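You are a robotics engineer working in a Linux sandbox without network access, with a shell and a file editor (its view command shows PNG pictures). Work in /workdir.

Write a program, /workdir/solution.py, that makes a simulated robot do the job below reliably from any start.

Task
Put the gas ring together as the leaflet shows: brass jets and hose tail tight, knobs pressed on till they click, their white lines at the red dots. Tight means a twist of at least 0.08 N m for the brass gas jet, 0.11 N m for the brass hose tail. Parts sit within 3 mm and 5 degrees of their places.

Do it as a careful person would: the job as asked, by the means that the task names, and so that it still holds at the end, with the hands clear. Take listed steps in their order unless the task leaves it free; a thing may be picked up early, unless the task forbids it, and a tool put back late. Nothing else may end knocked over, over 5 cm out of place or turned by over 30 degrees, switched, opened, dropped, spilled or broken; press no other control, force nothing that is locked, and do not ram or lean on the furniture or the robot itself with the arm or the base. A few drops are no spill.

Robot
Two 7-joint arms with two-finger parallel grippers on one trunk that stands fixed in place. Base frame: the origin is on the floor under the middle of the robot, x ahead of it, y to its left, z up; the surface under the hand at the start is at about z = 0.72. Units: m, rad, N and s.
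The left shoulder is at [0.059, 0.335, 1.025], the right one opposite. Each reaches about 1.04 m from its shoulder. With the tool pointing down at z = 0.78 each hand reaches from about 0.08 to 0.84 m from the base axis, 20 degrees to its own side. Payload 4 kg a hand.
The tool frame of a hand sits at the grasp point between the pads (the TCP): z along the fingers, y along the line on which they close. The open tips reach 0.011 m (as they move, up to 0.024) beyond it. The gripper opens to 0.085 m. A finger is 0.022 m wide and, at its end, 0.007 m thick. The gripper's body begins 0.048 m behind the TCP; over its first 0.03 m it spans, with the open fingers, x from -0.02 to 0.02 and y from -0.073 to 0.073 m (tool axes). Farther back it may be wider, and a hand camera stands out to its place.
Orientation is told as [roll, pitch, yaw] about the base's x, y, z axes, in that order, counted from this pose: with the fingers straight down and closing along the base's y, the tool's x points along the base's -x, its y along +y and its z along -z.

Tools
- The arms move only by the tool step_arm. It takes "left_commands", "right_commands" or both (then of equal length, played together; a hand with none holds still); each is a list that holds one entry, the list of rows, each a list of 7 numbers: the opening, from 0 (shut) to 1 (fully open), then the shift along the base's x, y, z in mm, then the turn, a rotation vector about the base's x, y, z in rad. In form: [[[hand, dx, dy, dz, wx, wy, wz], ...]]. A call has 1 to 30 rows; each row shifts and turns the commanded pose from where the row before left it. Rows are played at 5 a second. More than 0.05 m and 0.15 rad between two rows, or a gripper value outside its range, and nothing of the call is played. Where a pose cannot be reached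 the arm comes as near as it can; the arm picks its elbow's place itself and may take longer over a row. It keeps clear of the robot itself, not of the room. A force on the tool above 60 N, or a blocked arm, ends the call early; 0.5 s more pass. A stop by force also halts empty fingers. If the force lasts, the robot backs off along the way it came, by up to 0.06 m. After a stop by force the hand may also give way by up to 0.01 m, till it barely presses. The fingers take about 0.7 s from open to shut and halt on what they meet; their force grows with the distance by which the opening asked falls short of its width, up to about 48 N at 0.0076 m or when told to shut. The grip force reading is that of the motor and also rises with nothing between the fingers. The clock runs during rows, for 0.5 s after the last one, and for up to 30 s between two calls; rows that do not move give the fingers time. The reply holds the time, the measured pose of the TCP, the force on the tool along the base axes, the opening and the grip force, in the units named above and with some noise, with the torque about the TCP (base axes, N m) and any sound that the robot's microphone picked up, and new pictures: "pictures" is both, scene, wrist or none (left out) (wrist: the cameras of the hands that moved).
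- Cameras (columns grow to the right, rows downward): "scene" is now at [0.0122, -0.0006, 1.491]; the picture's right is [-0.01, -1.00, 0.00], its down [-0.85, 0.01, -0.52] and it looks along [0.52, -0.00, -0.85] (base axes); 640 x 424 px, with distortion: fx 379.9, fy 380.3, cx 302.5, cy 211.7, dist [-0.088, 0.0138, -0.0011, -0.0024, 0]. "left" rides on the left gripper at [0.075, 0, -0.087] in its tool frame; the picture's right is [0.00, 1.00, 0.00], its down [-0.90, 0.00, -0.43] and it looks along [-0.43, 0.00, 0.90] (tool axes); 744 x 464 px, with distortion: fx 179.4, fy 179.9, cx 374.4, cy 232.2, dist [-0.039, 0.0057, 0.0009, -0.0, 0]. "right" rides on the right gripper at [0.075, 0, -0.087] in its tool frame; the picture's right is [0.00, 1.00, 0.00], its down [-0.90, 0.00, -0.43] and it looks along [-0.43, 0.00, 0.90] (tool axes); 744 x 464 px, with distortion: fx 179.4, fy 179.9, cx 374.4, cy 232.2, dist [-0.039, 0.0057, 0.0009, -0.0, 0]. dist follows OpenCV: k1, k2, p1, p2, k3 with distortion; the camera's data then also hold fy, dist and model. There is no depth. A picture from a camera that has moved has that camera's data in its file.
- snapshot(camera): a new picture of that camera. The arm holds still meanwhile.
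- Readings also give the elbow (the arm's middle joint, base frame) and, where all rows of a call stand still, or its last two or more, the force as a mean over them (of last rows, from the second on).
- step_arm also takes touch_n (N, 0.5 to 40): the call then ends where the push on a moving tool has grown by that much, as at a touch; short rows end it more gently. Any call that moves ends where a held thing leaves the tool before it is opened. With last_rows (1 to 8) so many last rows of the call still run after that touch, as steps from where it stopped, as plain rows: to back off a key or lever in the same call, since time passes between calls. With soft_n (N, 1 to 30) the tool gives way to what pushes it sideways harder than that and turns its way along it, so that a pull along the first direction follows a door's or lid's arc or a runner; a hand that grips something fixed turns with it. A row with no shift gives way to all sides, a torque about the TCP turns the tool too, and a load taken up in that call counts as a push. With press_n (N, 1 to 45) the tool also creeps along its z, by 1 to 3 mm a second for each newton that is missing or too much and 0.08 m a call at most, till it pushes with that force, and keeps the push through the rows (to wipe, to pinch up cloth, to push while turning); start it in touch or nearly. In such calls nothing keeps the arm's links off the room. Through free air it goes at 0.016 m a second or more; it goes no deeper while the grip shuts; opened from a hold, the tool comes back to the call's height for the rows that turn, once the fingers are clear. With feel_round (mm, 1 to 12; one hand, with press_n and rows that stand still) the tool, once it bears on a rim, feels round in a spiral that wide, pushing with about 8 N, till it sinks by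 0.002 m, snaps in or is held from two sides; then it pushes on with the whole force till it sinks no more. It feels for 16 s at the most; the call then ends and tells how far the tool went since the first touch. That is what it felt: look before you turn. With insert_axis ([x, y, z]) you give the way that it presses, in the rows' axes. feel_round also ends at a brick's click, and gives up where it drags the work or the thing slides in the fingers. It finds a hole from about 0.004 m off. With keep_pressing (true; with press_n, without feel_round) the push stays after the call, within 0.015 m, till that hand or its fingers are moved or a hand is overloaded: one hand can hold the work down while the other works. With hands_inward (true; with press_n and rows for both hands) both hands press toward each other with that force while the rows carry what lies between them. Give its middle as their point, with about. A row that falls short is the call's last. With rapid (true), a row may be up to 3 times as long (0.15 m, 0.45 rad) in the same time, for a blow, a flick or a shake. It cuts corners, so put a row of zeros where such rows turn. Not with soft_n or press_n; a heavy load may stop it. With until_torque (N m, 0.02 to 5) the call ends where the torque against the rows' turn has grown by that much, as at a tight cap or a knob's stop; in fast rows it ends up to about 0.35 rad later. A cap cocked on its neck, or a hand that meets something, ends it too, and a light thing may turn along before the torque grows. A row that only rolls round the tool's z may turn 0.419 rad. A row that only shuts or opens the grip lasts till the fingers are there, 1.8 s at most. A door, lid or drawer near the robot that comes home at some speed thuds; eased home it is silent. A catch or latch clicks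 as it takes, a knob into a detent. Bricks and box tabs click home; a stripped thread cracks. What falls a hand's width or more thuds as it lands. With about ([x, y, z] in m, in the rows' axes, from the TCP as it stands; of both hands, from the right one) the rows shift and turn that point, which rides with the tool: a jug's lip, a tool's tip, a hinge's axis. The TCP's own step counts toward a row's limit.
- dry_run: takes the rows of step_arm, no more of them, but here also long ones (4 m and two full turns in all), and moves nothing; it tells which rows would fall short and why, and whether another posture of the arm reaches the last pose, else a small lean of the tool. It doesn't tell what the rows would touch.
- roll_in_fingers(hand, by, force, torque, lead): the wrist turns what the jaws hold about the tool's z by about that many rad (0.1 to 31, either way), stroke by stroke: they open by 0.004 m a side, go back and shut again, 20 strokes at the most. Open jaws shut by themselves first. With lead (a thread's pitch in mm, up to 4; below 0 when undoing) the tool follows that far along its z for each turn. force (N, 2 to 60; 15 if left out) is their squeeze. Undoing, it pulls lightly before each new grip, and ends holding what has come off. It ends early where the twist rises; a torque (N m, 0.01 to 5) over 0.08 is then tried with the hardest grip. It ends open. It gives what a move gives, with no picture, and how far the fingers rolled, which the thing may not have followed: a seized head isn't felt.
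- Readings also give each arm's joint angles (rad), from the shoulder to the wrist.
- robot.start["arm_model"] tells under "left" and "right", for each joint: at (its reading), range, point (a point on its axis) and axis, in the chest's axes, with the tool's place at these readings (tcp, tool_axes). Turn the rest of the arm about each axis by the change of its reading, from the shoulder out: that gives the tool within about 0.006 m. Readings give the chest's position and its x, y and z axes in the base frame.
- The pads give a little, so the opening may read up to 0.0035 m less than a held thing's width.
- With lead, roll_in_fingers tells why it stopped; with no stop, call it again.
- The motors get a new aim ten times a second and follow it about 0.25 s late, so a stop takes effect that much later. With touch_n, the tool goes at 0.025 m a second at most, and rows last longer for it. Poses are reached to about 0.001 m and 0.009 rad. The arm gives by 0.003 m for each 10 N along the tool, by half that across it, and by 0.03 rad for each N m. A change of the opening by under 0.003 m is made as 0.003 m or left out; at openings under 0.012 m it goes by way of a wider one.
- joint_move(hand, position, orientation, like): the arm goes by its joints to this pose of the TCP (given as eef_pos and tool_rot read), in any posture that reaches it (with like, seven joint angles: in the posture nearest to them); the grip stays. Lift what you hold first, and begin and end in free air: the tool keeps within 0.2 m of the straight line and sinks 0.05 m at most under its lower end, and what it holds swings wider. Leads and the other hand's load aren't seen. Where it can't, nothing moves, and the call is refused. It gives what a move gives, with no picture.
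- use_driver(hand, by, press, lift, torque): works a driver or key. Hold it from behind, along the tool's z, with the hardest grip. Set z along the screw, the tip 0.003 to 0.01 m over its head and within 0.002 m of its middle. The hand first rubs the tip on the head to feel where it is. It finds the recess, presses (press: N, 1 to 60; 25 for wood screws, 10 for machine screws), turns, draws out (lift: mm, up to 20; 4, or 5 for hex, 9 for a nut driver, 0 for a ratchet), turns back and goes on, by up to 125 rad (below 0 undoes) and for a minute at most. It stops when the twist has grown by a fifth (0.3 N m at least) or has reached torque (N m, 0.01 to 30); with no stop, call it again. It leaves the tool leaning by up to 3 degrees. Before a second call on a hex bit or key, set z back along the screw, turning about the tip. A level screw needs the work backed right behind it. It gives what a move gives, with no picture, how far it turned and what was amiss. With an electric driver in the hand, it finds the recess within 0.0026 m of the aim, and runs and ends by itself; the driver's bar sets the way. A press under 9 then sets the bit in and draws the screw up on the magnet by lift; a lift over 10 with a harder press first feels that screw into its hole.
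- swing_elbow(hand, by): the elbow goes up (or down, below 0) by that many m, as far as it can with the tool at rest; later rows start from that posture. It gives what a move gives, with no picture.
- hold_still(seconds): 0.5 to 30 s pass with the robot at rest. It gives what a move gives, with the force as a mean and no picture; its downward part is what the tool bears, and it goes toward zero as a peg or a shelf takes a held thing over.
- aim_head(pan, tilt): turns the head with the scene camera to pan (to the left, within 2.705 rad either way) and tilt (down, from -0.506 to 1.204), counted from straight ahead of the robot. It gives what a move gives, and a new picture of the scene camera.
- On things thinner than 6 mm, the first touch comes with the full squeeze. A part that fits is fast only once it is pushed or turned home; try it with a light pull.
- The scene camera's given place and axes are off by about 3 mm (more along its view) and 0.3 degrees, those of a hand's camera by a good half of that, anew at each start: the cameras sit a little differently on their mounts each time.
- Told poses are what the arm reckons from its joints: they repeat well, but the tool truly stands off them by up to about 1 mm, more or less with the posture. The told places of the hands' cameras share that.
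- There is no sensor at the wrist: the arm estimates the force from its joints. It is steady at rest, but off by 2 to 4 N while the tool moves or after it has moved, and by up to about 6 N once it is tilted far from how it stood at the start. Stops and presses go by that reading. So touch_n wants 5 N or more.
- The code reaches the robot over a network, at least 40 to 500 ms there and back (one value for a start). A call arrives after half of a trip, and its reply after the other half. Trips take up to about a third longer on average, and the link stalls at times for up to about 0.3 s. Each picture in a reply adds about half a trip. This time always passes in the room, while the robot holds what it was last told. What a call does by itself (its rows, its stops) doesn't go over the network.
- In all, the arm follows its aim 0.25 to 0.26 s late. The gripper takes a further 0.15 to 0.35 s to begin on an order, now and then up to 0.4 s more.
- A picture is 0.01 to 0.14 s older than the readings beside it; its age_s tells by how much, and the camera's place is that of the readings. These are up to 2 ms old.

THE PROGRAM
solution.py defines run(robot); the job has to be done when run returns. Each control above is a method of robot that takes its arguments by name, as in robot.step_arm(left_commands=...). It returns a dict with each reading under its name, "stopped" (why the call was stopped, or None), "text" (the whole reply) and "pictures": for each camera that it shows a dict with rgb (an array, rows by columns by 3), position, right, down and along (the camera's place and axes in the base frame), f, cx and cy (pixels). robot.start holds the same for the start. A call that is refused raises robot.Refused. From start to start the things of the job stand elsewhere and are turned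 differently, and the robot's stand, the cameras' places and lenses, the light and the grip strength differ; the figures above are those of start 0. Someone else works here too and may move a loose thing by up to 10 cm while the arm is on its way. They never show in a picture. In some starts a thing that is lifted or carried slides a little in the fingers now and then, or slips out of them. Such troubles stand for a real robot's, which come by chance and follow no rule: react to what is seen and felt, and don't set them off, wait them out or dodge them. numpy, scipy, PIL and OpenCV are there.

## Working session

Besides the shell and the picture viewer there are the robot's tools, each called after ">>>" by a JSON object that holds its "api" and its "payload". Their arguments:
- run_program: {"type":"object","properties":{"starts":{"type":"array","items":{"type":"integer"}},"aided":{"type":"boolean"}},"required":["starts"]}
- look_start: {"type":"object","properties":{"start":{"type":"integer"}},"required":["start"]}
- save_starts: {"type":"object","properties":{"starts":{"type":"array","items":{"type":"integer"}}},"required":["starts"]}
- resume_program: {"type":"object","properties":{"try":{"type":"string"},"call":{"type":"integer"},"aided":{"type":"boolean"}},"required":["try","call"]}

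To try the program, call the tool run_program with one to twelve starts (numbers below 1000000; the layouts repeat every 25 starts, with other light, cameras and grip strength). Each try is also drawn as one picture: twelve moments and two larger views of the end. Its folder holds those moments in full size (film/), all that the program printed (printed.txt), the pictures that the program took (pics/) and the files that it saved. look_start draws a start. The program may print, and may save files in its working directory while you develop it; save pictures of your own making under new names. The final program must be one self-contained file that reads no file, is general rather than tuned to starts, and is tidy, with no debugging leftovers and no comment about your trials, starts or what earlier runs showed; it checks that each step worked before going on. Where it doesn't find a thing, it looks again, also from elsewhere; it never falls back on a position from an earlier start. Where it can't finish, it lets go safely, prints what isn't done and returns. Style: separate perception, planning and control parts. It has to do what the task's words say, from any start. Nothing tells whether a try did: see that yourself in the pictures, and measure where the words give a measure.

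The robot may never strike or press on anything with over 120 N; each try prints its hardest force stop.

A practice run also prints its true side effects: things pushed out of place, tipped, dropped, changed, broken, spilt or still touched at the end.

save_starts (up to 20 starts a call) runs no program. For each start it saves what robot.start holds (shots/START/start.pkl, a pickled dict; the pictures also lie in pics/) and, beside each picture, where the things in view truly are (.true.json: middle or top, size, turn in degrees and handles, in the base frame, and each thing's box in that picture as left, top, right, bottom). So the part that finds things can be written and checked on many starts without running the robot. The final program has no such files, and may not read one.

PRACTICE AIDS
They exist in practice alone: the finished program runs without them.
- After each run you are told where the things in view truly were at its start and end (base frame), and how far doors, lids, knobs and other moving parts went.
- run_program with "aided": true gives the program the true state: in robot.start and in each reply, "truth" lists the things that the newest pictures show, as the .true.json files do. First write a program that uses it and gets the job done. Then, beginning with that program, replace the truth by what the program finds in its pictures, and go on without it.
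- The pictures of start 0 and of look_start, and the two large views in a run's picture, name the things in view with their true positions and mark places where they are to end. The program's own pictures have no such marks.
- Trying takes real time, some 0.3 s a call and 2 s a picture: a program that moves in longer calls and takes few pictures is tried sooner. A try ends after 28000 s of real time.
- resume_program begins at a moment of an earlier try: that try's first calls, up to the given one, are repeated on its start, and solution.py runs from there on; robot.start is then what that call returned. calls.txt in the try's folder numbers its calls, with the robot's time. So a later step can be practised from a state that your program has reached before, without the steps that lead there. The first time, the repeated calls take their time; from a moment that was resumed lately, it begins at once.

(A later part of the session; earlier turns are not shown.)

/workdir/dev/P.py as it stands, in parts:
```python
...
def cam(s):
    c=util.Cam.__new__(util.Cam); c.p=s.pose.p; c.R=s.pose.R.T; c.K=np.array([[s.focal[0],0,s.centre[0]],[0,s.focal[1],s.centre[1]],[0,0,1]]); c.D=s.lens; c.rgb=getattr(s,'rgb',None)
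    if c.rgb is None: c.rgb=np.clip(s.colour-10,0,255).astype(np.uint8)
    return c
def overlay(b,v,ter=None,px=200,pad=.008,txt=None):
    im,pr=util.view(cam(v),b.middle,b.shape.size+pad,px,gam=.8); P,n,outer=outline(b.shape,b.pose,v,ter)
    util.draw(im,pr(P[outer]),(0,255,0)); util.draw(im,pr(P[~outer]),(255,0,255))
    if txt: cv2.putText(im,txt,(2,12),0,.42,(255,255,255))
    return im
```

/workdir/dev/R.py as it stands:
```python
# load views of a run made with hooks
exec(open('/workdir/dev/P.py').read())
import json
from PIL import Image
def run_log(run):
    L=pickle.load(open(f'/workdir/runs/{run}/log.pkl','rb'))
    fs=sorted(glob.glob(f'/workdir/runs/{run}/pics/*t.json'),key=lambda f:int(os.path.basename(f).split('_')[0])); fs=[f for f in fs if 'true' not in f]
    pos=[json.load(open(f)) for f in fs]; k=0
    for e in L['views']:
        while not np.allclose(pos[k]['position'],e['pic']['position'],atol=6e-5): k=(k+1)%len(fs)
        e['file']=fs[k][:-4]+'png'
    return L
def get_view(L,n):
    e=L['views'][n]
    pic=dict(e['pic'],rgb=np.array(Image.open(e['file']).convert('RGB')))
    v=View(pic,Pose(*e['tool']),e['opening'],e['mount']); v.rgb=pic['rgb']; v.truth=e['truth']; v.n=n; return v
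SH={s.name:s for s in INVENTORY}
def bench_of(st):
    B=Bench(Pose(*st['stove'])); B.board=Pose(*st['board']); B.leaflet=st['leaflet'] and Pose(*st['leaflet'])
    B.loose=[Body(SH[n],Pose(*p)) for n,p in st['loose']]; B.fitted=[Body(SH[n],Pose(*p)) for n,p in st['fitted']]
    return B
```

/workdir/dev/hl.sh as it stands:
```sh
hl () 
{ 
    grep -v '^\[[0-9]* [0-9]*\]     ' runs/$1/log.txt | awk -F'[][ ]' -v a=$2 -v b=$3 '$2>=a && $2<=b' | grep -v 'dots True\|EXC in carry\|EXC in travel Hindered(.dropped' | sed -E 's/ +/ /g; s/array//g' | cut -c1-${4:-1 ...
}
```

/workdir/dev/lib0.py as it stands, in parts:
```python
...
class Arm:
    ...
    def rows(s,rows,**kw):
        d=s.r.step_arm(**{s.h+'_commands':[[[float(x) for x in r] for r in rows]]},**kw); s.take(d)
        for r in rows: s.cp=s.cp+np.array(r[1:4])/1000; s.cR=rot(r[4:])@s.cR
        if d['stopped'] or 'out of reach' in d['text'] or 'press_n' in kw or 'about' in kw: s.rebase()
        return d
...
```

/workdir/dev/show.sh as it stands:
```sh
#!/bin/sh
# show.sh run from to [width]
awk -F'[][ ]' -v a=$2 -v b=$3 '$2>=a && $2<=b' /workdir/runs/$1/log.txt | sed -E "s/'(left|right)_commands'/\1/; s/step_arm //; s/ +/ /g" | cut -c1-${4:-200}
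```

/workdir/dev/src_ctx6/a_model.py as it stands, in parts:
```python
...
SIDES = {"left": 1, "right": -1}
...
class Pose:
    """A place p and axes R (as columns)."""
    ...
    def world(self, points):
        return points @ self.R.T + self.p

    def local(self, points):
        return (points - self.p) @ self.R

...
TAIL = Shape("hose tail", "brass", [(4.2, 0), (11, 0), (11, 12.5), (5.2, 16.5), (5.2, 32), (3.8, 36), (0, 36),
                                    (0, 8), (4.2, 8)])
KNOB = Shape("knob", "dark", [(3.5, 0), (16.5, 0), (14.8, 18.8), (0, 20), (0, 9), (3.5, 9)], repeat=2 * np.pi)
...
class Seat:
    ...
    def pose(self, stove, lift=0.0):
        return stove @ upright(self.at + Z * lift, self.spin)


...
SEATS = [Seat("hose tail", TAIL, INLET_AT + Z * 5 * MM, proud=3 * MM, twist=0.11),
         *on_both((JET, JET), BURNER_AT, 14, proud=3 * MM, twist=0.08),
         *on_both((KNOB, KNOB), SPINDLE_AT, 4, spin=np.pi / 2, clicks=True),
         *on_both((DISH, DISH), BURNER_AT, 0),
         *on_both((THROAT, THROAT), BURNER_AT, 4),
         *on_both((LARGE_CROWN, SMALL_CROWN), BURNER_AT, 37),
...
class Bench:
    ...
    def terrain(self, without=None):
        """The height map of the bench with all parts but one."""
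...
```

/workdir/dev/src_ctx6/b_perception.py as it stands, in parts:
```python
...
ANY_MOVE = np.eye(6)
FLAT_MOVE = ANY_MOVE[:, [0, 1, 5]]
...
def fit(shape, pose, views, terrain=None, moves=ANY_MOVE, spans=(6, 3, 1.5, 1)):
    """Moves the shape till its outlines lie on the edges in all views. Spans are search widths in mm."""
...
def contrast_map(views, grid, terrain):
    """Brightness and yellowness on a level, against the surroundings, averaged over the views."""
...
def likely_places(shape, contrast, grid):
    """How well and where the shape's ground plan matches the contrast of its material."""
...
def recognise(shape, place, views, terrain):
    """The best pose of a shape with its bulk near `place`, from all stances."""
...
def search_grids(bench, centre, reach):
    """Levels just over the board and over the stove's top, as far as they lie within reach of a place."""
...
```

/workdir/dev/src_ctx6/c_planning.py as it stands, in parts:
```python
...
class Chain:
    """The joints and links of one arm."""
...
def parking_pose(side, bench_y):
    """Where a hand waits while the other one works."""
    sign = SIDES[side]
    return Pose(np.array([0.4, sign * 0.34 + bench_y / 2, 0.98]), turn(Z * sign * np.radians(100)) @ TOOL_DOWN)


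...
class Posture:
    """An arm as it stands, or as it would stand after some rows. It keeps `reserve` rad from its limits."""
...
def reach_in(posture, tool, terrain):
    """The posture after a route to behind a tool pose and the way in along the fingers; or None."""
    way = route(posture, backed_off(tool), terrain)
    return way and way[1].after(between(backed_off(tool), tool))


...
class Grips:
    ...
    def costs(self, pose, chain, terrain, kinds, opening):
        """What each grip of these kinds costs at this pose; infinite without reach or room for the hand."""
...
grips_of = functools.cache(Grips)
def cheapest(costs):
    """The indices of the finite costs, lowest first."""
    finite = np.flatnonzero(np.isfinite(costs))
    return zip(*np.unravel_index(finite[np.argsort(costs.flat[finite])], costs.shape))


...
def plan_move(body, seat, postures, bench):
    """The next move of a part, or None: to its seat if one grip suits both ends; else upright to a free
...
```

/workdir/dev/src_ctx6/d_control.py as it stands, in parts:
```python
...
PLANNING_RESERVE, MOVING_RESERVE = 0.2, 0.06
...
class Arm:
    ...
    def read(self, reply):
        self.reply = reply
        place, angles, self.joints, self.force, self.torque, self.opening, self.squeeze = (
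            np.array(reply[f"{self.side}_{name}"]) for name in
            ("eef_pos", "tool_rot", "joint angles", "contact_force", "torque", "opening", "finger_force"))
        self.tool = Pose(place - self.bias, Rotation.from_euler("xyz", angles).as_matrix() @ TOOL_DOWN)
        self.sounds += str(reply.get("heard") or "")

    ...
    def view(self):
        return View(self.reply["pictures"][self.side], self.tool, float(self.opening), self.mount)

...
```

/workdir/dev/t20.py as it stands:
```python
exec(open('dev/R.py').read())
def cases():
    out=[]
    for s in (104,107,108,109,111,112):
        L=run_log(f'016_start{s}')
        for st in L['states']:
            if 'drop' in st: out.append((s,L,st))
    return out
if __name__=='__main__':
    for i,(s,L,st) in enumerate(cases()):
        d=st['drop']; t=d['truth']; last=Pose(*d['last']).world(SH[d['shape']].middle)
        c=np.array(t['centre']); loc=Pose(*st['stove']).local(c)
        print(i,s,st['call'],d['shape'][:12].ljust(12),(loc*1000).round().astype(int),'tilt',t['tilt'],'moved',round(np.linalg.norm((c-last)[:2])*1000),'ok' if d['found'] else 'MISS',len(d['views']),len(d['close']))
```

```bash
cd /workdir && for r in runs/016_* runs/013_*; do echo $r; grep -h "left the tool" $r/log.txt | grep "STOP" | cut -c1-70 | head -12; done; source dev/hl.sh; hl 014_start42 150 175; hl 014_start42 452 590 | grep -v "sits_on\|inspect\|confirm"
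```

```text
runs/016_start104
[367 966] STOP stopped in row 7 (left hand): the held thing left the t
[369 969] STOP stopped in row 2 (left hand): the held thing left the t
[601 1561] STOP stopped in row 4 (right hand): the held thing left the
runs/016_start107
runs/016_start108
runs/016_start109
[96 241] STOP stopped in row 4 (left hand): the held thing left the to
[371 801] STOP stopped in row 5 (left hand): the held thing left the t
[399 859] STOP stopped in row 4 (left hand): the held thing left the t
[720 1555] STOP stopped in row 6 (right hand): the held thing left the
runs/016_start111
[282 668] STOP stopped in row 6 (left hand): the held thing left the t
[432 1028] STOP stopped in row 5 (right hand): the held thing left the
runs/016_start112
runs/013_start1
runs/013_start17
runs/013_start19
runs/013_start2
runs/013_start21
runs/013_start4
[150 371] measure_stove (([ 0.1, -0.2, 0. ]), np.float64(-0.32))
[150 371] ===== left gas jet
[152 376] inspect True [46, 47] gas jet [488.8 104.8 728.5] tilt 91 yaw 9 score 0.59 TRUE err [-0.2 -0.2 -0.5] tilt 90 yaw 104.0 z [0.718, 0.741]
[152 376] plan gas jet ('right', 46, 45, (([621. , 43.1, 776.4]), 0))
[154 384] confirm view 48 gas jet [488.8 104.7 729.3] tilt 92 yaw 1 score 0.59 TRUE err [-0.2 -0.3 0.3] tilt 90 yaw 104.0 z [0.718, 0.741] moved [ 0. -0. 0.8]
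[158 392] STOP stopped in row 4 (right hand): the held thing left the tool; the commanded pose is now the measured one
[158 392] EXC in travel Hindered('stopped in row 4 (right hand): the held thing left the tool; the commanded pose is now the measured one')
[158 392] deliver False off [-111.3 58.1 24.4] o 0.0
[158 392] deliver False off [12.1 -5.6 71.3] o 0.0
[162 399] measure_stove (([-0.3, -0.1, 0. ]), np.float64(-0.41))
[167 413] inspect False [] gas jet [500.8 99.8 734.9] tilt 87 yaw -13 score 0.59 TRUE err [ 0.8 27.8 5.9] tilt 180 yaw -63.0 z [0.72, 0.738]
[167 413] SEARCH gas jet [500.8 99.8 734.9]
[171 422] find_parts 1 of 1
[171 422] gas jet [501.1 70. 730.9] tilt 81 yaw 1 score 0.57 TRUE err [ 1.1 -2. 1.9] tilt 180 ya
[171 422] plan gas jet ('right', 17, 0, (([630. , 43.1, 781.4]), 90))
[173 430] confirm view 59 gas jet [501.2 69.8 732.1] tilt 77 yaw -0 score 0.54 TRUE err [ 1.2 -2.2 3.1] tilt 180 yaw -63.0 z [0.72, 0.738] moved [ 0. -0.3 1.2]
[455 1099] plan burner throat ('right', 45, 38, 'seat')
[460 1114] STOP stopped in row 7 (right hand): the held thing left the tool; the commanded pose is now the measured one
[460 1114] EXC in travel Hindered('stopped in row 7 (right hand): the held thing left the tool; the commanded pose is now the measured one')
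[460 1114] deliver False off [ -94. -141.8 75.9] o 0.0349
[460 1114] deliver False off [ 14.3 12.1 104.2] o 0.0349
[464 1121] measure_stove (([-0.3, -0.4, 0. ]), np.float64(-0.26))
[468 1131] SEARCH burner throat [ 606.5 -189.6 750.9]
[472 1141] find_parts 1 of 1
[472 1141] burner throat [ 580.2 -256.3 750.8] tilt 80 yaw -4 score 0.63 TRUE err [ 1.2 0.7 -0.2] t
[472 1141] plan burner throat ('right', 48, 38, 'seat')
[483 1178] deliver True off [ 0.5 -0.1 0. ] o 0.046
[487 1185] ===== left large flame crown
[487 1185] plan large flame crown ('right', 28, 28, 'seat')
[492 1196] HEARD thud
[492 1196] STOP stopped in row 6 (right hand): the held thing left the tool; the commanded pose is now the measured one
[492 1196] EXC in travel Hindered('stopped in row 6 (right hand): the held thing left the tool; the commanded pose is now the measured one')
[492 1196] deliver False off [ -29.1 -231.4 26.1] o 0.0027
[492 1196] deliver False off [ 12.6 105.7 105.1] o 0.0027
[496 1203] measure_stove (([-0.1, 0.1, 0. ]), np.float64(-0.06))
[500 1212] SEARCH large flame crown [689.2 -90.4 815.4]
[504 1220] find_parts 1 of 1
[504 1220] large flame crown [ 681.4 -166.1 735.4] tilt 3 yaw -0 score 0.55 TRUE err [ 0.4 0.9 -0.6
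[504 1220] plan large flame crown ('right', 25, 28, 'seat')
[511 1237] deliver True off [ 0.7 -0.1 0.3] o 0.058
[516 1248] ===== right small flame crown
[516 1248] plan small flame crown ('left', 19, 19, 'seat')
[523 1265] deliver True off [-0. -0.5 0.2] o 0.0468
[527 1272] ===== left large burner cap
[527 1272] plan large burner cap ('left', 0, 0, 'seat')
[532 1285] HEARD thud
[532 1285] STOP stopped in row 7 (left hand): the held thing left the tool; the commanded pose is now the measured one
[532 1285] EXC in travel Hindered('stopped in row 7 (left hand): the held thing left the tool; the commanded pose is now the measured one')
[532 1285] deliver False off [-89.9 88.2 26.3] o 0.008
[532 1285] deliver False off [ 69.2 -67.8 111.3] o 0.008
[536 1291] measure_stove (([0.4, 0.1, 0. ]), np.float64(0.28))
[540 1300] SEARCH large burner cap [628.4 229.2 779.5]
[544 1308] find_parts 1 of 1
[544 1308] large burner cap [587.5 268.6 737.4] tilt 0 yaw 1 score 0.58 TRUE err [0.5 0.6 0.4] tilt 0
[544 1308] plan large burner cap ('left', 0, 0, 'seat')
[552 1326] deliver True off [ 0.5 -0.3 0. ] o 0.0571
[556 1333] ===== right small burner cap
[559 1341] plan small burner cap ('right', 5, 28, (([631. , 43.1, 771.9]), 0))
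[564 1353] STOP stopped in row 4 (right hand): the held thing left the tool; the commanded pose is now the measured one
[564 1353] EXC in travel Hindered('stopped in row 4 (right hand): the held thing left the tool; the commanded pose is now the measured one')
[564 1353] deliver False off [-118. -304.7 47.7] o 0.0023
[564 1353] deliver False off [ 8.2 19.9 93.4] o 0.0023
[568 1360] measure_stove (([0.2, 0.3, 0. ]), np.float64(0.04))
[570 1365] plan small burner cap ('right', 4, 10, 'seat')
[579 1386] deliver True off [-0.1 0.5 -0. ] o 0.0447
[583 1392] ===== left pan support
[586 1404] plan pan support ('left', 11, 10, 'seat')
```

```bash
cd /workdir && cat > dev/t21.py <<'EOF'
exec(open('dev/t20.py').read().split("if __name__")[0])
C=cases()
idx=[int(a) for a in sys.argv[1:]] or [19,34,44,57,58,63,76,78,91,92,96,119,121,123,127,128,12,29,60,103,37]
for i in idx:
    s,L,st=C[i]; d=st['drop']; t=d['truth']; sh=SH[d['shape']]; B=bench_of(st); c=np.array(t['centre'])
    V=[get_view(L,n) for n in d['views']]; W=[get_view(L,n) for n in d['close']]; ter=B.terrain()
    last=Pose(*d['last']).world(sh.middle)
    maps=[(contrast_map(V,g,ter),g) for g in search_grids(B,last,0.13+sh.size)]
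    pl=sorted((sp for m in maps for sp in likely_places(sh,*m)),key=lambda sp:-sp[0])
    ds=[np.linalg.norm((p-c)[:2]) for r,p in pl]
    near=[(k,round(x*1000)) for k,x in enumerate(ds) if x<0.03][:3]
    t0=time.time(); b=recognise(sh,c,V,ter); t1=time.time()-t0
    f=lambda b:f"{b.score:.2f} e{np.linalg.norm(b.middle-c)*1000:.0f} t{np.degrees(b.pose.tilt):.0f}"
    b2=recognise(sh,c,W+V,ter) if W else b
    print(i,sh.name[:10],'tilt',t['tilt'],'cands',near,'| oracle far',f(b),'close',f(b2),'%.1fs'%t1,flush=True)
EOF
python3 dev/t21.py
```

```text
19 pan suppor tilt 20 cands [(0, 12)] | oracle far 0.61 e1 t20 close 0.61 e1 t20 0.4s
34 drip ring tilt 8 cands [(0, 15), (1, 19)] | oracle far 0.59 e1 t8 close 0.61 e1 t8 0.1s
44 pan suppor tilt 4 cands [(0, 20), (1, 2), (8, 25)] | oracle far 0.28 e11 t0 close 0.44 e1 t3 0.6s
57 drip ring tilt 13 cands [(0, 2)] | oracle far 0.61 e1 t13 close 0.65 e1 t13 0.2s
58 drip ring tilt 50 cands [(0, 8)] | oracle far 0.51 e1 t50 close 0.27 e2 t44 0.2s
63 burner thr tilt 9 cands [(0, 18), (2, 2)] | oracle far 0.27 e24 t21 close 0.30 e22 t180 0.4s
76 pan suppor tilt 4 cands [(0, 3), (21, 29)] | oracle far 0.48 e1 t4 close 0.50 e1 t4 0.4s
78 pan suppor tilt 24 cands [(1, 20)] | oracle far 0.29 e4 t21 close 0.55 e1 t24 0.4s
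91 drip ring tilt 9 cands [(0, 1)] | oracle far 0.67 e1 t9 close 0.66 e1 t9 0.1s
92 drip ring tilt 13 cands [(0, 1)] | oracle far 0.66 e1 t13 close 0.64 e1 t13 0.2s
96 burner thr tilt 56 cands [(0, 5)] | oracle far 0.54 e1 t58 close 0.59 e1 t57 0.4s
119 drip ring tilt 26 cands [(0, 5)] | oracle far 0.59 e1 t26 close 0.58 e1 t26 0.2s
121 burner thr tilt 33 cands [(0, 15)] | oracle far 0.54 e1 t33 close 0.53 e1 t33 0.4s
123 burner thr tilt 80 cands [(0, 30)] | oracle far 0.59 e2 t80 close 0.57 e1 t80 0.5s
127 pan suppor tilt 39 cands [(3, 27), (35, 21)] | oracle far 0.19 e20 t0 close 0.18 e54 t180 0.5s
128 pan suppor tilt 26 cands [(0, 19), (1, 9), (4, 23)] | oracle far 0.18 e19 t180 close 0.26 e5 t21 0.5s
12 burner thr tilt 0 cands [(0, 5), (6, 22)] | oracle far 0.32 e26 t79 close 0.38 e23 t180 0.4s
29 knob tilt 0 cands [(1, 1)] | oracle far 0.45 e1 t2 close 0.46 e1 t8 0.6s
60 drip ring tilt 0 cands [(14, 25)] | oracle far 0.57 e1 t1 close 0.56 e1 t0 0.2s
103 small burn tilt 0 cands [(13, 23)] | oracle far 0.42 e1 t2 close 0.35 e1 t1 0.1s
37 large burn tilt 0 cands [(0, 1)] | oracle far 0.43 e1 t0 close 0.43 e1 t0 0.1s
```

```bash
cd /workdir && cat > dev/t22.py <<'EOF'
exec(open('dev/t20.py').read().split("if __name__")[0])
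C=cases(); rows=[]
for i in [int(a) for a in sys.argv[1:]]:
    s,L,st=C[i]; d=st['drop']; t=d['truth']; sh=SH[d['shape']]; B=bench_of(st); c=np.array(t['centre'])
    V=[get_view(L,n) for n in d['views']]; W=[get_view(L,n) for n in d['close']]; ter=B.terrain()
    b=recognise(sh,c,W+V,ter); vs=(W+V)[:6] if W else V+V[:2]
    rows.append(np.hstack([overlay(b,v,ter,220,.015,f'{i} {b.score:.2f} {fit(sh,b.pose,[v],ter,spans=(1,)).score:.2f}') for v in vs]))
cv2.imwrite('dev/v/a.png',np.vstack(rows))
EOF
python3 dev/t22.py 37 63 58 127 128 44
```

```text
(no output)
```

View /workdir/dev/v/a.png

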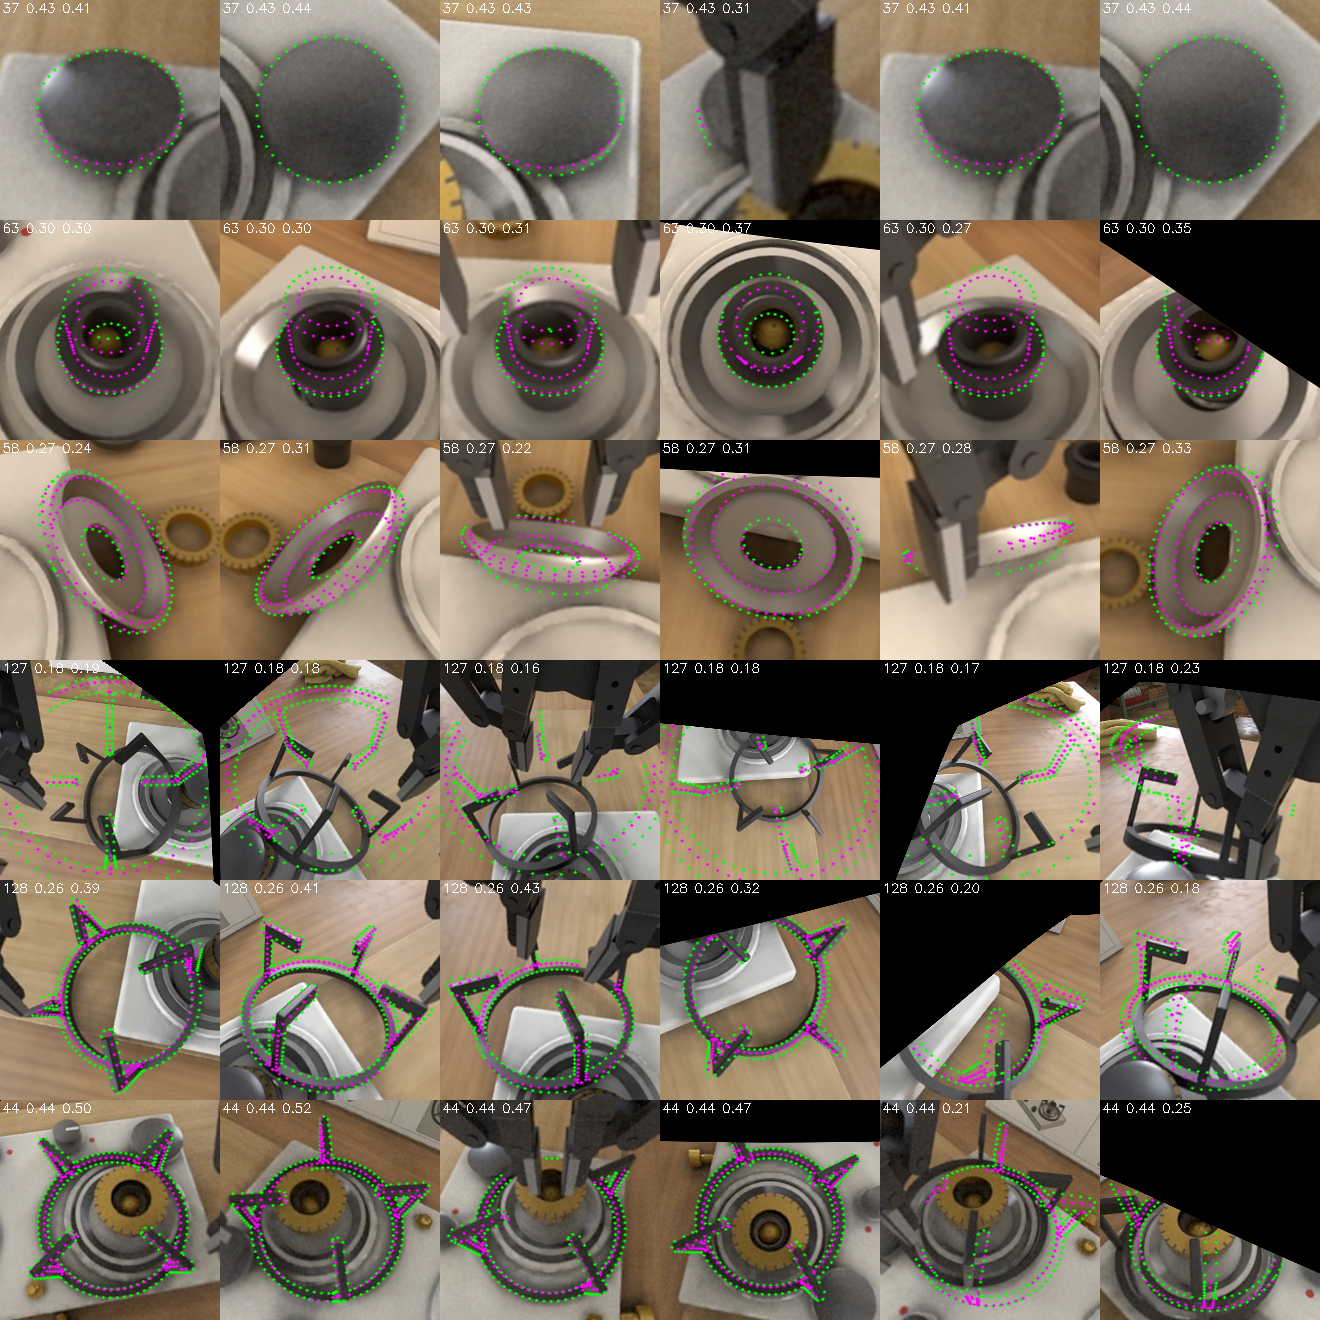

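```bash
cd /workdir && cat > dev/t23.py <<'EOF'
exec(open('dev/t20.py').read().split("if __name__")[0])
C=cases()
CHEST=Pose(np.array([0,0,1.025]),np.eye(3))
def postures(L,st,B):
    P={}
    for h in SIDES:
        m,bias,q,tool=st['arms'][h]; ch=Chain(L['model'][h],CHEST); o='right' if h=='left' else 'left'
        P[h]=Posture(ch,q,Pose(*tool),B.wall_y,parking_pose(o,B.board.p[1]).p,PLANNING_RESERVE)
    return P
def setup(i):
    s,L,st=C[i]; d=st['drop']; t=d['truth']; sh=SH[d['shape']]; B=bench_of(st); c=np.array(t['centre'])
    V=[get_view(L,n) for n in d['views']]; W=[get_view(L,n) for n in d['close']]; ter=B.terrain()
    b=recognise(sh,c,W or V,ter); B.loose.append(b); seat=[x for x in SEATS if x.name==d['seat']][0]
    return L,st,B,b,seat,t,V,W
if __name__=='__main__':
  for i in [int(a) for a in sys.argv[1:]] or range(138):
    L,st,B,b,seat,t,V,W=setup(i); P=postures(L,st,B); t0=time.time()
    m=plan_move(b,seat.pose(B.stove,seat.proud),P,B)
    if not m or len(sys.argv)>1:
        g=grips_of(b.shape); ter=B.terrain(without=b); k=np.ones(len(g.leans),bool)
        print(i,b.shape.name,(B.stove.local(b.middle)*1000).round(),'tilt',round(np.degrees(b.pose.tilt)),t['tilt'],'score %.2f'%b.score,'picks',[int(np.isfinite(g.costs(b.pose,P[h].chain,ter,k,g.opening)).sum()) for h in SIDES],m and (m.side,m.to_seat),'%.0fs'%(time.time()-t0),flush=True)
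EOF
time python3 dev/t23.py
```

```text
20 hose tail [128.  13. -45.] tilt 103 106 score 0.52 picks [0, 0] None 5s
21 hose tail [128.  13. -44.] tilt 101 106 score 0.55 picks [0, 0] None 5s
22 hose tail [128.  13. -45.] tilt 103 106 score 0.54 picks [0, 0] None 5s
23 hose tail [128.  13. -44.] tilt 104 106 score 0.53 picks [0, 0] None 5s
69 small burner cap [-38.  36.   8.] tilt 176 180 score 0.51 picks [12, 4] None 0s
70 small burner cap [-39.  36.   7.] tilt 178 180 score 0.57 picks [10, 6] None 0s
71 small burner cap [-39.  37.   7.] tilt 178 180 score 0.57 picks [8, 4] None 0s
72 small burner cap [-38.  36.   7.] tilt 178 180 score 0.56 picks [8, 4] None 0s
73 small burner cap [-39.  36.   8.] tilt 178 180 score 0.57 picks [16, 12] None 0s
103 small burner cap [ 25. -98.  55.] tilt 180 0 score 0.32 picks [10, 20] None 0s
110 knob [-111.   73.  -25.] tilt 98 90 score 0.40 picks [2, 2] None 5s
111 knob [-111.   73.  -25.] tilt 99 90 score 0.37 picks [1, 1] None 6s
112 knob [-111.   73.  -25.] tilt 99 90 score 0.39 picks [3, 3] None 6s
113 knob [-111.   73.  -25.] tilt 99 90 score 0.40 picks [3, 3] None 6s
130 gas jet [-112.   64.  -31.] tilt 71 0 score 0.49 picks [0, 0] None 3s
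131 gas jet [-111.   65.  -33.] tilt 2 0 score 0.59 picks [0, 2] None 3s
132 gas jet [-111.   65.  -33.] tilt 2 0 score 0.60 picks [0, 2] None 3s
133 gas jet [-111.   65.  -33.] tilt 2 0 score 0.59 picks [0, 0] None 3s
134 gas jet [-111.   65.  -33.] tilt 2 0 score 0.59 picks [0, 0] None 3s
135 gas jet [-111.   65.  -33.] tilt 2 0 score 0.59 picks [0, 0] None 3s
real	2m31.491s
user	2m45.343s
sys	0m2.268s
```

```bash
cd /workdir && cat > dev/t24.py <<'EOF'
exec(open('dev/t23.py').read().split("if __name__")[0])
for i in (110,112,131,133,69):
    L,st,B,b,seat,t,V,W=setup(i); P=postures(L,st,B)
    g=grips_of(b.shape); ter=B.terrain(without=b); k=np.ones(len(g.leans),bool)
    print(i,b.shape.name,'axis',b.pose.z)
    for h in SIDES:
        c=g.costs(b.pose,P[h].chain,ter,k,g.opening)
        for kind,spin in list(cheapest(c))[:6]:
            tool=b.pose@g.tool(kind,spin)
            print('  ',h,'lean',round(np.degrees(g.leans[kind])),'z',tool.z,'x',tool.R[:,0],'cost %.1f'%c[kind,spin],'reach',bool(reach_in(P[h],tool,ter)))
EOF
python3 dev/t24.py; python3 dev/t22.py 110 130 69
```

```text
Traceback (most recent call last):
  File "/workdir/dev/t24.py", line 1, in <module>
    exec(open('dev/t23.py').read().split("if __name__")[0])
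    ~~~~^^^^^^^^^^^^^^^^^^^^^^^^^^^^^^^^^^^^^^^^^^^^^^^^^^^
  File "<string>", line 1
    exec(open('dev/t20.py').read().split("
                                         ^
SyntaxError: unterminated string literal (detected at line 1)
```

```bash
cd /workdir && python3 - <<'EOF'
s=open('dev/t20.py').read().split("if __name__")[0]
t=open('dev/t23.py').read().split("\n",1)[1].split("if __name__")[0]
open('dev/Q.py','w').write(s+t)
EOF
sed -i '1s/.*/exec(open("dev\/Q.py").read())/' dev/t24.py; python3 dev/t24.py
```

```text
110 knob axis [-0.99  0.01 -0.13]
   left lean 45 z [ 0.79 -0.05 -0.61] x [0.61 0.03 0.79] cost 6.3 reach False
   left lean 38 z [ 0.86 -0.05 -0.51] x [0.51 0.04 0.86] cost 7.4 reach False
   right lean 45 z [ 0.79 -0.05 -0.61] x [0.61 0.03 0.79] cost 2.8 reach False
   right lean 38 z [ 0.86 -0.05 -0.51] x [0.51 0.04 0.86] cost 4.5 reach False
112 knob axis [-0.99  0.02 -0.16]
   left lean 53 z [ 0.73  0.12 -0.68] x [-0.69  0.12 -0.72] cost 3.0 reach False
   left lean 53 z [ 0.73  0.12 -0.68] x [ 0.69 -0.12  0.72] cost 3.9 reach False
   left lean 38 z [ 0.88  0.08 -0.47] x [ 0.48 -0.14  0.87] cost 7.9 reach False
   right lean 53 z [ 0.73  0.12 -0.68] x [-0.69  0.12 -0.72] cost 2.9 reach False
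   right lean 53 z [ 0.73  0.12 -0.68] x [ 0.69 -0.12  0.72] cost 3.8 reach False
   right lean 38 z [ 0.88  0.08 -0.47] x [ 0.48 -0.14  0.87] cost 7.0 reach False
131 gas jet axis [0.03 0.02 1.  ]
   right lean 19 z [ 0.3   0.   -0.95] x [0.95 0.06 0.3 ] cost 2.5 reach False
   right lean 19 z [ 0.3   0.   -0.95] x [-0.95 -0.06 -0.3 ] cost 2.6 reach False
133 gas jet axis [0.02 0.03 1.  ]
69 small burner cap axis [-0.03  0.06 -1.  ]
   left lean 180 z [-0.03  0.06 -1.  ] x [ 0.88  0.47 -0.  ] cost 0.1 reach True
   left lean 180 z [-0.03  0.06 -1.  ] x [ 0.97  0.23 -0.02] cost 0.1 reach True
   left lean 180 z [-0.03  0.06 -1.  ] x [-0.88 -0.47  0.  ] cost 0.2 reach True
   left lean 180 z [-0.03  0.06 -1.  ] x [-0.97 -0.23  0.02] cost 0.3 reach True
   left lean 165 z [ 0.22  0.12 -0.97] x [0.95 0.2  0.24] cost 0.6 reach True
   left lean 180 z [-0.03  0.06 -1.  ] x [ 0.88  0.47 -0.  ] cost 0.7 reach True
   right lean 165 z [ 0.22  0.12 -0.97] x [0.95 0.2  0.24] cost 0.6 reach True
   right lean 165 z [ 0.22  0.12 -0.97] x [0.95 0.2  0.24] cost 1.0 reach True
   right lean 165 z [ 0.22  0.12 -0.97] x [-0.95 -0.2  -0.24] cost 1.4 reach True
   right lean 165 z [ 0.22  0.12 -0.97] x [-0.95 -0.2  -0.24] cost 1.9 reach True
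```

View /workdir/dev/v/a.png

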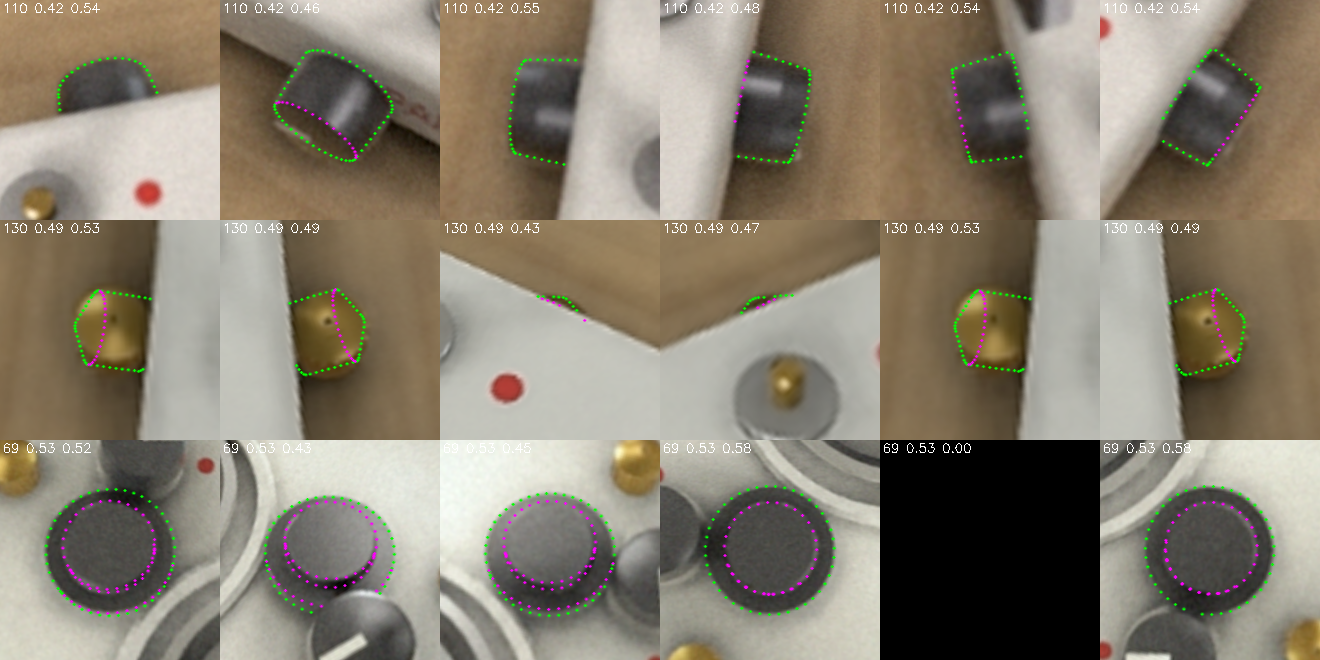

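```bash
cd /workdir && source dev/hl.sh; echo 109; hl 016_start109 44 135 150 | grep -v "find_parts\|LANDED\|SEARCH\|measure_stove" | head -40; echo; echo 108; hl 016_start108 195 240 150 | grep -v "find_parts\|measure_stove"| head -24
```

```text
109
[45 138] deliver True off [ 0. 0.3 -0.7] o 0.0209
[49 144] inspect True [35, 36] hose tail [620.5 43.4 780.9] tilt 106 yaw 0 score 0.71 TRUE err [-0.5 0.4 -0.1] tilt 106 yaw -155.0 z [0.764, 0.798]
[49 144] plan hose tail ('left', 61, 45, (([620.7, 42.6, 776.9]), 0))
[51 152] confirm view 37 None moved None
[59 170] hose tail [620.8 43.4 781.3] tilt 106 yaw 1 score 0.73 TRUE err [-0.2 0.4 0.3] tilt 106
[65 182] inspect True [46, 47] hose tail [620.6 43.5 781.1] tilt 106 yaw 2 score 0.70 TRUE err [-0.4 0.5 0.1] tilt 106 yaw -155.0 z [0.764, 0.798]
[65 182] plan hose tail ('left', 1, 5, (([634. , 31.5, 786.4]), 106))
[66 188] confirm view 48 hose tail [620.6 43.5 781.1] tilt 106 yaw 2 score 0.73 TRUE err [-0.4 0.5 0.1] tilt 106 yaw -155.0 z [0.764, 0.798] moved [ 0
[74 201] deliver True off [ 0.1 -0.6 -0.6] o 0.0217
[78 207] inspect True [49, 50] hose tail [621.1 42.3 781.6] tilt 104 yaw 22 score 0.70 TRUE err [0.1 0.3 0.6] tilt 105 yaw -174.0 z [0.763, 0.798]
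[78 207] plan hose tail ('left', 3, 5, (([634. , 31.5, 786.4]), 106))
[79 210] confirm view 51 hose tail [621.2 42.2 781.5] tilt 104 yaw 23 score 0.72 TRUE err [0.2 0.2 0.5] tilt 105 yaw -174.0 z [0.763, 0.798] moved [ 0
[87 222] deliver True off [ 0.8 -0.4 0.2] o 0.0213
[91 228] inspect True [52, 53] hose tail [620.2 41.7 781.2] tilt 106 yaw 13 score 0.70 TRUE err [ 0.2 -0.3 0.2] tilt 106 yaw -157.0 z [0.762, 0.8]
[91 228] plan hose tail ('left', 46, 61, (([620.7, 42.6, 776.9]), 0))
[92 234] confirm view 54 hose tail [620.2 41.7 781.2] tilt 106 yaw 13 score 0.70 TRUE err [ 0.2 -0.3 0.2] tilt 106 yaw -157.0 z [0.762, 0.8] moved [0.
[96 241] STOP stopped in row 4 (left hand): the held thing left the tool; the commanded pose is now the measured one
[96 241] EXC in travel Hindered('stopped in row 4 (left hand): the held thing left the tool; the commanded pose is now the measured one')
[96 241] deliver False off [ 12.4 -13. 61. ] o 0.0
[96 241] deliver False off [ 0. -0.5 51.7] o 0.0
[103 258] hose tail [621.5 39.7 781.2] tilt 106 yaw -45 score 0.71 TRUE err [ 0.5 -0.3 0.2] tilt 1
[109 270] inspect True [63, 64] hose tail [621. 39.6 781.1] tilt 106 yaw -44 score 0.72 TRUE err [-0. -0.4 0.1] tilt 106 yaw -142.0 z [0.761, 0.801]
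[109 270] plan hose tail ('left', 2, 5, (([634. , 53.7, 786.4]), 106))
[110 275] confirm view 65 hose tail [621. 39.6 781. ] tilt 106 yaw -44 score 0.73 TRUE err [-0. -0.4 -0. ] tilt 106 yaw -142.0 z [0.761, 0.801] moved 
[118 288] deliver True off [ 0.6 -0.2 -0.5] o 0.0217
[122 294] inspect True [66, 67] hose tail [620.7 43.1 781.8] tilt 106 yaw 14 score 0.70 TRUE err [-0.3 0.1 0.8] tilt 106 yaw -65.0 z [0.761, 0.801]
[122 294] plan hose tail ('left', 2, 5, (([634. , 53.7, 786.4]), 106))
[123 298] confirm view 68 hose tail [620.7 43.1 781.7] tilt 106 yaw 14 score 0.72 TRUE err [-0.3 0.1 0.7] tilt 106 yaw -65.0 z [0.761, 0.801] moved [ 
[131 311] deliver True off [0.7 0.1 0. ] o 0.022
[133 314] EXC in fit_part Unfinished("the hose tail can't be placed: it slipped or is caught")
[133 314] GAVE UP Unfinished("the hose tail can't be placed: it slipped or is caught")

108
[195 483] inspect True [93, 94, 95, 96] gas jet [717.6 -55.4 792.3] tilt 13 yaw 72 score 0.39 TRUE err [ 9.6 -28.4 11.3] tilt 90 yaw 23.0 z [0.77, 0.7
[195 483] plan gas jet ('right', 9, 10, 'seat')
[196 488] confirm view 97 None moved None
[203 502] gas jet [708.2 -28. 781.3] tilt 89 yaw -4 score 0.73 TRUE err [ 0.2 -1. 0.3] tilt 90 ya
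[203 502] LANDED gas jet [708. -27. 781.] tilt 90 moved [ -9.6 28.4 -11.3] FOUND
[209 515] inspect True [106, 107] gas jet [708.1 -28.2 781.3] tilt 90 yaw -5 score 0.68 TRUE err [ 0.1 -1.2 0.3] tilt 90 yaw 23.0 z [0.77, 0.793]
[209 515] plan gas jet ('right', 17, 0, (([629.7, 42.4, 781.6]), 90))
[210 518] confirm view 108 gas jet [708.1 -28.1 781.3] tilt 91 yaw -5 score 0.70 TRUE err [ 0.1 -1.1 0.3] tilt 90 yaw 23.0 z [0.77, 0.793] moved [0. 0
[219 535] deliver True off [0.7 0.3 0.4] o 0.018
[223 541] inspect True [109, 110] gas jet [622.2 40.1 781.6] tilt 87 yaw -0 score 0.67 TRUE err [ 0.2 -0.9 0.6] tilt 90 yaw -90.0 z [0.77, 0.793]
[223 541] plan gas jet ('right', 26, 61, (([620.7, 42.4, 772.2]), 0))
[224 544] confirm view 111 gas jet [622.1 40. 781.4] tilt 88 yaw 0 score 0.68 TRUE err [ 0.1 -1. 0.4] tilt 90 yaw -90.0 z [0.77, 0.793] moved [-0.1 -0
[232 561] deliver True off [ 0.4 -0. 0.4] o 0.0183
[234 564] EXC in fit_part Unfinished("the right gas jet can't be placed: it isn't where it was")
[234 564] GAVE UP Unfinished("the right gas jet can't be placed: it isn't where it was")
[237 569] ===== left knob
```

```bash
cd /workdir && source dev/hl.sh; echo 107; hl 016_start107 262 365 150 | grep -v "find_parts\|measure_stove" | head -42; echo 112; hl 016_start112 700 740 150 | head -20
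```

```text
107
[263 595] deliver True off [ 0.4 -0.5 0.6] o 0.0326
[265 597] sits_on right knob True [0. 0. 0.]
[267 601] inspect True [138, 139] knob [617.4 44.8 789.3] tilt 33 yaw 93 score 0.47 TRUE err [-0.6 -0.2 3.3] tilt 0 yaw -90.0 z [0.776, 0.796] spinerr
[267 601] plan knob ('left', 23, 10, 'seat')
[268 606] confirm view 140 None moved None
[275 619] knob [461.8 -38.1 735. ] tilt 67 yaw 15 score 0.45 TRUE err [-156.2 -83.1 -51. ] tilt 0 
[275 619] LANDED knob [618. 45. 786.] tilt 0 moved [ 0.6 0.2 -3.3] MISSED
[279 629] oracle knob [618.1 44. 785.3] tilt 8 yaw 90 score 0.46 TRUE err [ 0.1 -1. -0.7] tilt 0 yaw -90.0 z [0.776, 0.796] spinerr 0
[283 638] inspect True [149, 150, 151, 152] knob [618.2 43.9 785.4] tilt 9 yaw 90 score 0.50 TRUE err [ 0.2 -1.1 -0.6] tilt 0 yaw -90.0 z [0.776, 0.79
[283 638] plan knob ('left', 9, 0, 'seat')
[284 642] confirm view 153 knob [618.1 43.9 785.5] tilt 8 yaw 91 score 0.48 TRUE err [ 0.1 -1.1 -0.5] tilt 0 yaw -90.0 z [0.776, 0.796] spinerr 1 move
[289 651] DROP knob row 1 at [617.5 44.5 804. ]
[289 651] deliver False off [-0.2 -0.4 28.3] o 0.0639
[289 651] deliver False off [-0.8 2. 28.3] o 0.0639
[296 664] knob [609.1 37.7 788.9] tilt 39 yaw 87 score 0.59 TRUE err [-0.9 0.7 -1.1] tilt 39 yaw -
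[296 664] LANDED knob [610. 37. 790.] tilt 39 moved [ -7.5 -7.6 -24. ] FOUND
[302 678] inspect True [162, 163] knob [609.4 37.2 788.7] tilt 38 yaw 85 score 0.56 TRUE err [-0.6 0.2 -1.3] tilt 39 yaw -87.0 z [0.767, 0.812] spiner
[302 678] plan knob ('left', 19, 19, 'seat')
[303 684] confirm view 164 knob [609.4 37.4 788.7] tilt 38 yaw 85 score 0.56 TRUE err [-0.6 0.4 -1.3] tilt 39 yaw -87.0 z [0.767, 0.812] spinerr -8 mo
[308 693] DROP knob row 4 at [617.1 44.4 803.2]
[308 693] deliver False off [-0.6 -0.5 27.5] o 0.0632
[308 693] deliver False off [ 3.1 2.9 22.4] o 0.0632
[315 707] knob [462. -39.1 735.2] tilt 67 yaw -160 score 0.45 TRUE err [-156. -83.1 -50.8] tilt 
[315 707] LANDED knob [618. 44. 786.] tilt 0 moved [ 0.9 -0.4 -27.2] MISSED
[319 717] oracle knob [617.7 43.5 785.8] tilt 7 yaw 97 score 0.46 TRUE err [-0.3 -0.5 -0.2] tilt 0 yaw -82.0 z [0.776, 0.796] spinerr -1
[323 726] inspect True [173, 174, 175, 176] knob [617.5 43.4 785.6] tilt 9 yaw 98 score 0.48 TRUE err [-0.5 -0.6 -0.4] tilt 0 yaw -82.0 z [0.776, 0.79
[323 726] plan knob ('left', 9, 0, 'seat')
[324 731] confirm view 177 knob [617.5 43.5 785.6] tilt 9 yaw 98 score 0.47 TRUE err [-0.5 -0.5 -0.4] tilt 0 yaw -82.0 z [0.776, 0.796] spinerr 0 move
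[331 743] deliver True off [ 1. -0.6 1. ] o 0.0337
[333 745] sits_on right knob True [0. 0. 0.]
[337 753] inspect True [178, 179, 180, 181] knob [618.7 43.8 785.2] tilt 9 yaw 92 score 0.47 TRUE err [ 0.7 -1.2 -0.8] tilt 0 yaw -89.0 z [0.776, 0.79
[337 753] plan knob ('left', 9, 0, 'seat')
[338 756] confirm view 182 None moved None
[345 770] knob [617.6 44.7 785.5] tilt 1 yaw 90 score 0.48 TRUE err [-0.4 -0.3 -0.5] tilt 0 yaw -89
[345 770] LANDED knob [618. 45. 786.] tilt 0 moved [-0.7 1.2 0.8] FOUND
[345 770] sits_on right knob True [-0.1 -0.1 -0.2]
[349 780] inspect True [187, 188, 189, 190] knob [617.7 43.5 785.7] tilt 9 yaw 91 score 0.48 TRUE err [-0.3 -1.5 -0.3] tilt 0 yaw -89.0 z [0.776, 0.79
[349 780] plan knob ('left', 9, 0, 'seat')
[350 784] confirm view 191 knob [617.7 43.5 785.5] tilt 9 yaw 91 score 0.48 TRUE err [-0.3 -1.5 -0.5] tilt 0 yaw -89.0 z [0.776, 0.796] spinerr 0 move
[359 799] deliver True off [ 0.9 -0.6 1.2] o 0.0337
[361 801] EXC in fit_part Unfinished("the right knob can't be placed: it isn't where it was")
[361 801] GAVE UP Unfinished("the right knob can't be placed: it isn't where it was")
112
[706 1850] deliver True off [ 0.3 -0.1 0.3] o 0.0059
[708 1853] sits_on left pan support True [0. 0. 0.]
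[710 1858] inspect True [547, 548] pan support [717.9 240.3 805.4] tilt 0 yaw -45 score 0.54 TRUE err [ -12.1 -328.7 42.4] tilt 0 yaw 162.0 z [0.73, 0
[710 1858] sits_on left pan support True [ 0.1 -0.4 0. ]
[710 1858] ===== right pan support
[710 1858] plan pan support ('right', 10, 10, 'seat')
[712 1864] confirm view 549 pan support [ 723.6 -218.2 763.4] tilt 0 yaw 45 score 0.66 TRUE err [0.6 0.8 0.4] tilt 0 yaw -90.0 z [0.73, 0.796] spinerr
[716 1874] DROP pan support row 8 at [718.4 47. 798.2]
[716 1874] deliver False off [ 0.6 0.5 25.8] o 0.036
[716 1874] deliver False off [ -5.2 265.2 67.8] o 0.036
[723 1890] EXC in travel Hindered('the arm fell short')
[730 1909] EXC in travel Hindered('the arm fell short')
[737 1928] EXC in travel Hindered('the arm fell short')
```

```bash
cd /workdir && cat > dev/t25.py <<'EOF'
exec(open('dev/R.py').read())
rows=[]
L=run_log('016_start107'); st=[s for s in L['states'] if s['call']<=275][-1]; B=bench_of(st); ter=B.terrain()
seat=SEATS[4]; pose=seat.pose(B.stove)
V=[get_view(L,n) for n in (138,139,178,179,180,181)]
b=fit(KNOB,pose,V[2:],ter,spans=(4,2,1,1)); print(b.score,np.degrees(b.pose.tilt),b.middle*1000)
f=fit(KNOB,pose,V[2:],ter,FLAT_MOVE,spans=(3,1.5,1)); print(f.score,f.middle*1000)
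rows.append(np.hstack([overlay(f,v,ter,220,.012,f'{fit(KNOB,f.pose,[v],ter,ANY_MOVE[:,[5]],spans=(1,)).score:.2f}') for v in V]))
rows.append(np.hstack([overlay(b,v,ter,220,.012,f'{fit(KNOB,b.pose,[v],ter,ANY_MOVE[:,[5]],spans=(1,)).score:.2f}') for v in V]))
V=[get_view(L,n) for n in range(141,145)]
row=[util.view(cam(v),np.array([.462,-.038,.735]),.04,220,gam=.8)[0] for v in V]
L=run_log('016_start109'); st=L['states'][0]; B=bench_of(st); B.loose=[x for x in B.loose if x.shape is not TAIL]; ter=B.terrain()
V=[get_view(L,n) for n in (35,36,37)]
b=recognise(TAIL,np.array([.6205,.0434,.781]),V[:2],ter)
row+=[overlay(b,v,ter,220,.03,f'{fit(TAIL,b.pose,[v],ter,FLAT_MOVE,spans=(4,2,1,1)).score:.2f}') for v in V[1:]]
rows.append(np.hstack(row))
cv2.imwrite('dev/v/a.png',np.vstack(rows))
EOF
python3 dev/t25.py; dev/show.sh 016_start112 716 724 260
```

```text
0.46961771012353487 8.476315039210489 [618.65  43.87 785.23]
0.45174142181619575 [617.81  44.43 785.69]
[716 1874] {right: 13} [679.9 9.3 871.1] [0.003, 0.178, -2.356] F [0.5, -1.2, -1.4] T [0.03, 0.02, 0.02] o 0.036 0.2 q [0.56, 0.986, 0.23, 0.857, -0.269, 1.152, 0.426] 
[716 1874] DROP pan support row 8 at [718.4 47. 798.2]
[716 1874] EXC in travel Hindered('dropped')
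[716 1874] deliver False off [ 0.6 0.5 25.8] o 0.036
[716 1874] deliver False off [ -5.2 265.2 67.8] o 0.036
[716 1874] EXC in carry Hindered('it slipped or is caught')
[717 1875] {right: 1} [679.9 9.2 871.3] [0.003, 0.178, -2.356] F [0.5, -1.2, -1.4] T [0.02, 0.01, 0.01] o 0.036 0.1 q [0.56, 0.984, 0.23, 0.857, -0.269, 1.152, 0.428] 
[718 1876] {right: 2} [672.8 1.9 931. ] [0.003, 0.178, -2.356] F [-0.3, 0.6, -1.2] T [-0.17, -0.23, -0.24] o 0.036 0.0 q [0.567, 0.915, 0.267, 0.815, -0.284, 1.269, 0.429] 
[719 1879] {right: 10} [ 397.9 -271.5 978.9] [0.003, -0.001, -1.747] F [0.4, -1.0, -2.4] T [0.21, -0.14, 0.01] o 0.036 0.0 q [0.321, 0.157, 0.175, 1.92, -0.028, 1.065, 1.26] 
[720 1883] {left: 14, 'pictures': 'wrist'} [647.5 36.8 861.1] [-0.004, 0.002, 1.745] F [-2.0, -0.6, 0.8] T [0.06, -0.28, 0.11] o 0.0161 0.0 q [0.398, 1.004, -0.178, 0.841, 0.157, 1.304, 0.86] 
[721 1885] {left: 7, 'pictures': 'wrist'} [648. 175.7 883.5] [-0.004, 0.002, 1.745] F [-2.1, -1.5, 0.7] T [0.2, -0.24, 0.07] o 0.0161 0.0 q [0.164, 0.853, -0.197, 1.091, 0.159, 1.208, 1.045] 
[722 1887] {left: 5, 'pictures': 'wrist'} [755.4 180.7 882.6] [-0.087, 0.04, 1.744] F [-0.7, -1.0, 0.3] T [0.1, -0.09, 0.18] o 0.0161 0.0 q [0.159, 1.08, -0.187, 0.609, 0.166, 1.365, 1.131] 
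[723 1890] {left: 8, 'pictures': 'wrist'} [750.8 46.4 871.2] [-0.209, 0.139, 1.733] F [0.8, -0.6, 19.3] T [0.46, -0.38, 0.31] o 0.0167 4.1 q [0.328, 1.052, -0.182, 0.737, 0.171, 1.114, 0.939] 
[723 1890] EXC in travel Hindered('the arm fell short')
[724 1891] {left: 1} [750.7 46.4 871.2] [-0.209, 0.139, 1.733] F [0.9, -0.5, 19.1] T [0.43, -0.37, 0.32] o 0.0167 3.8 q [0.328, 1.051, -0.182, 0.738, 0.171, 1.112, 0.937] 
```

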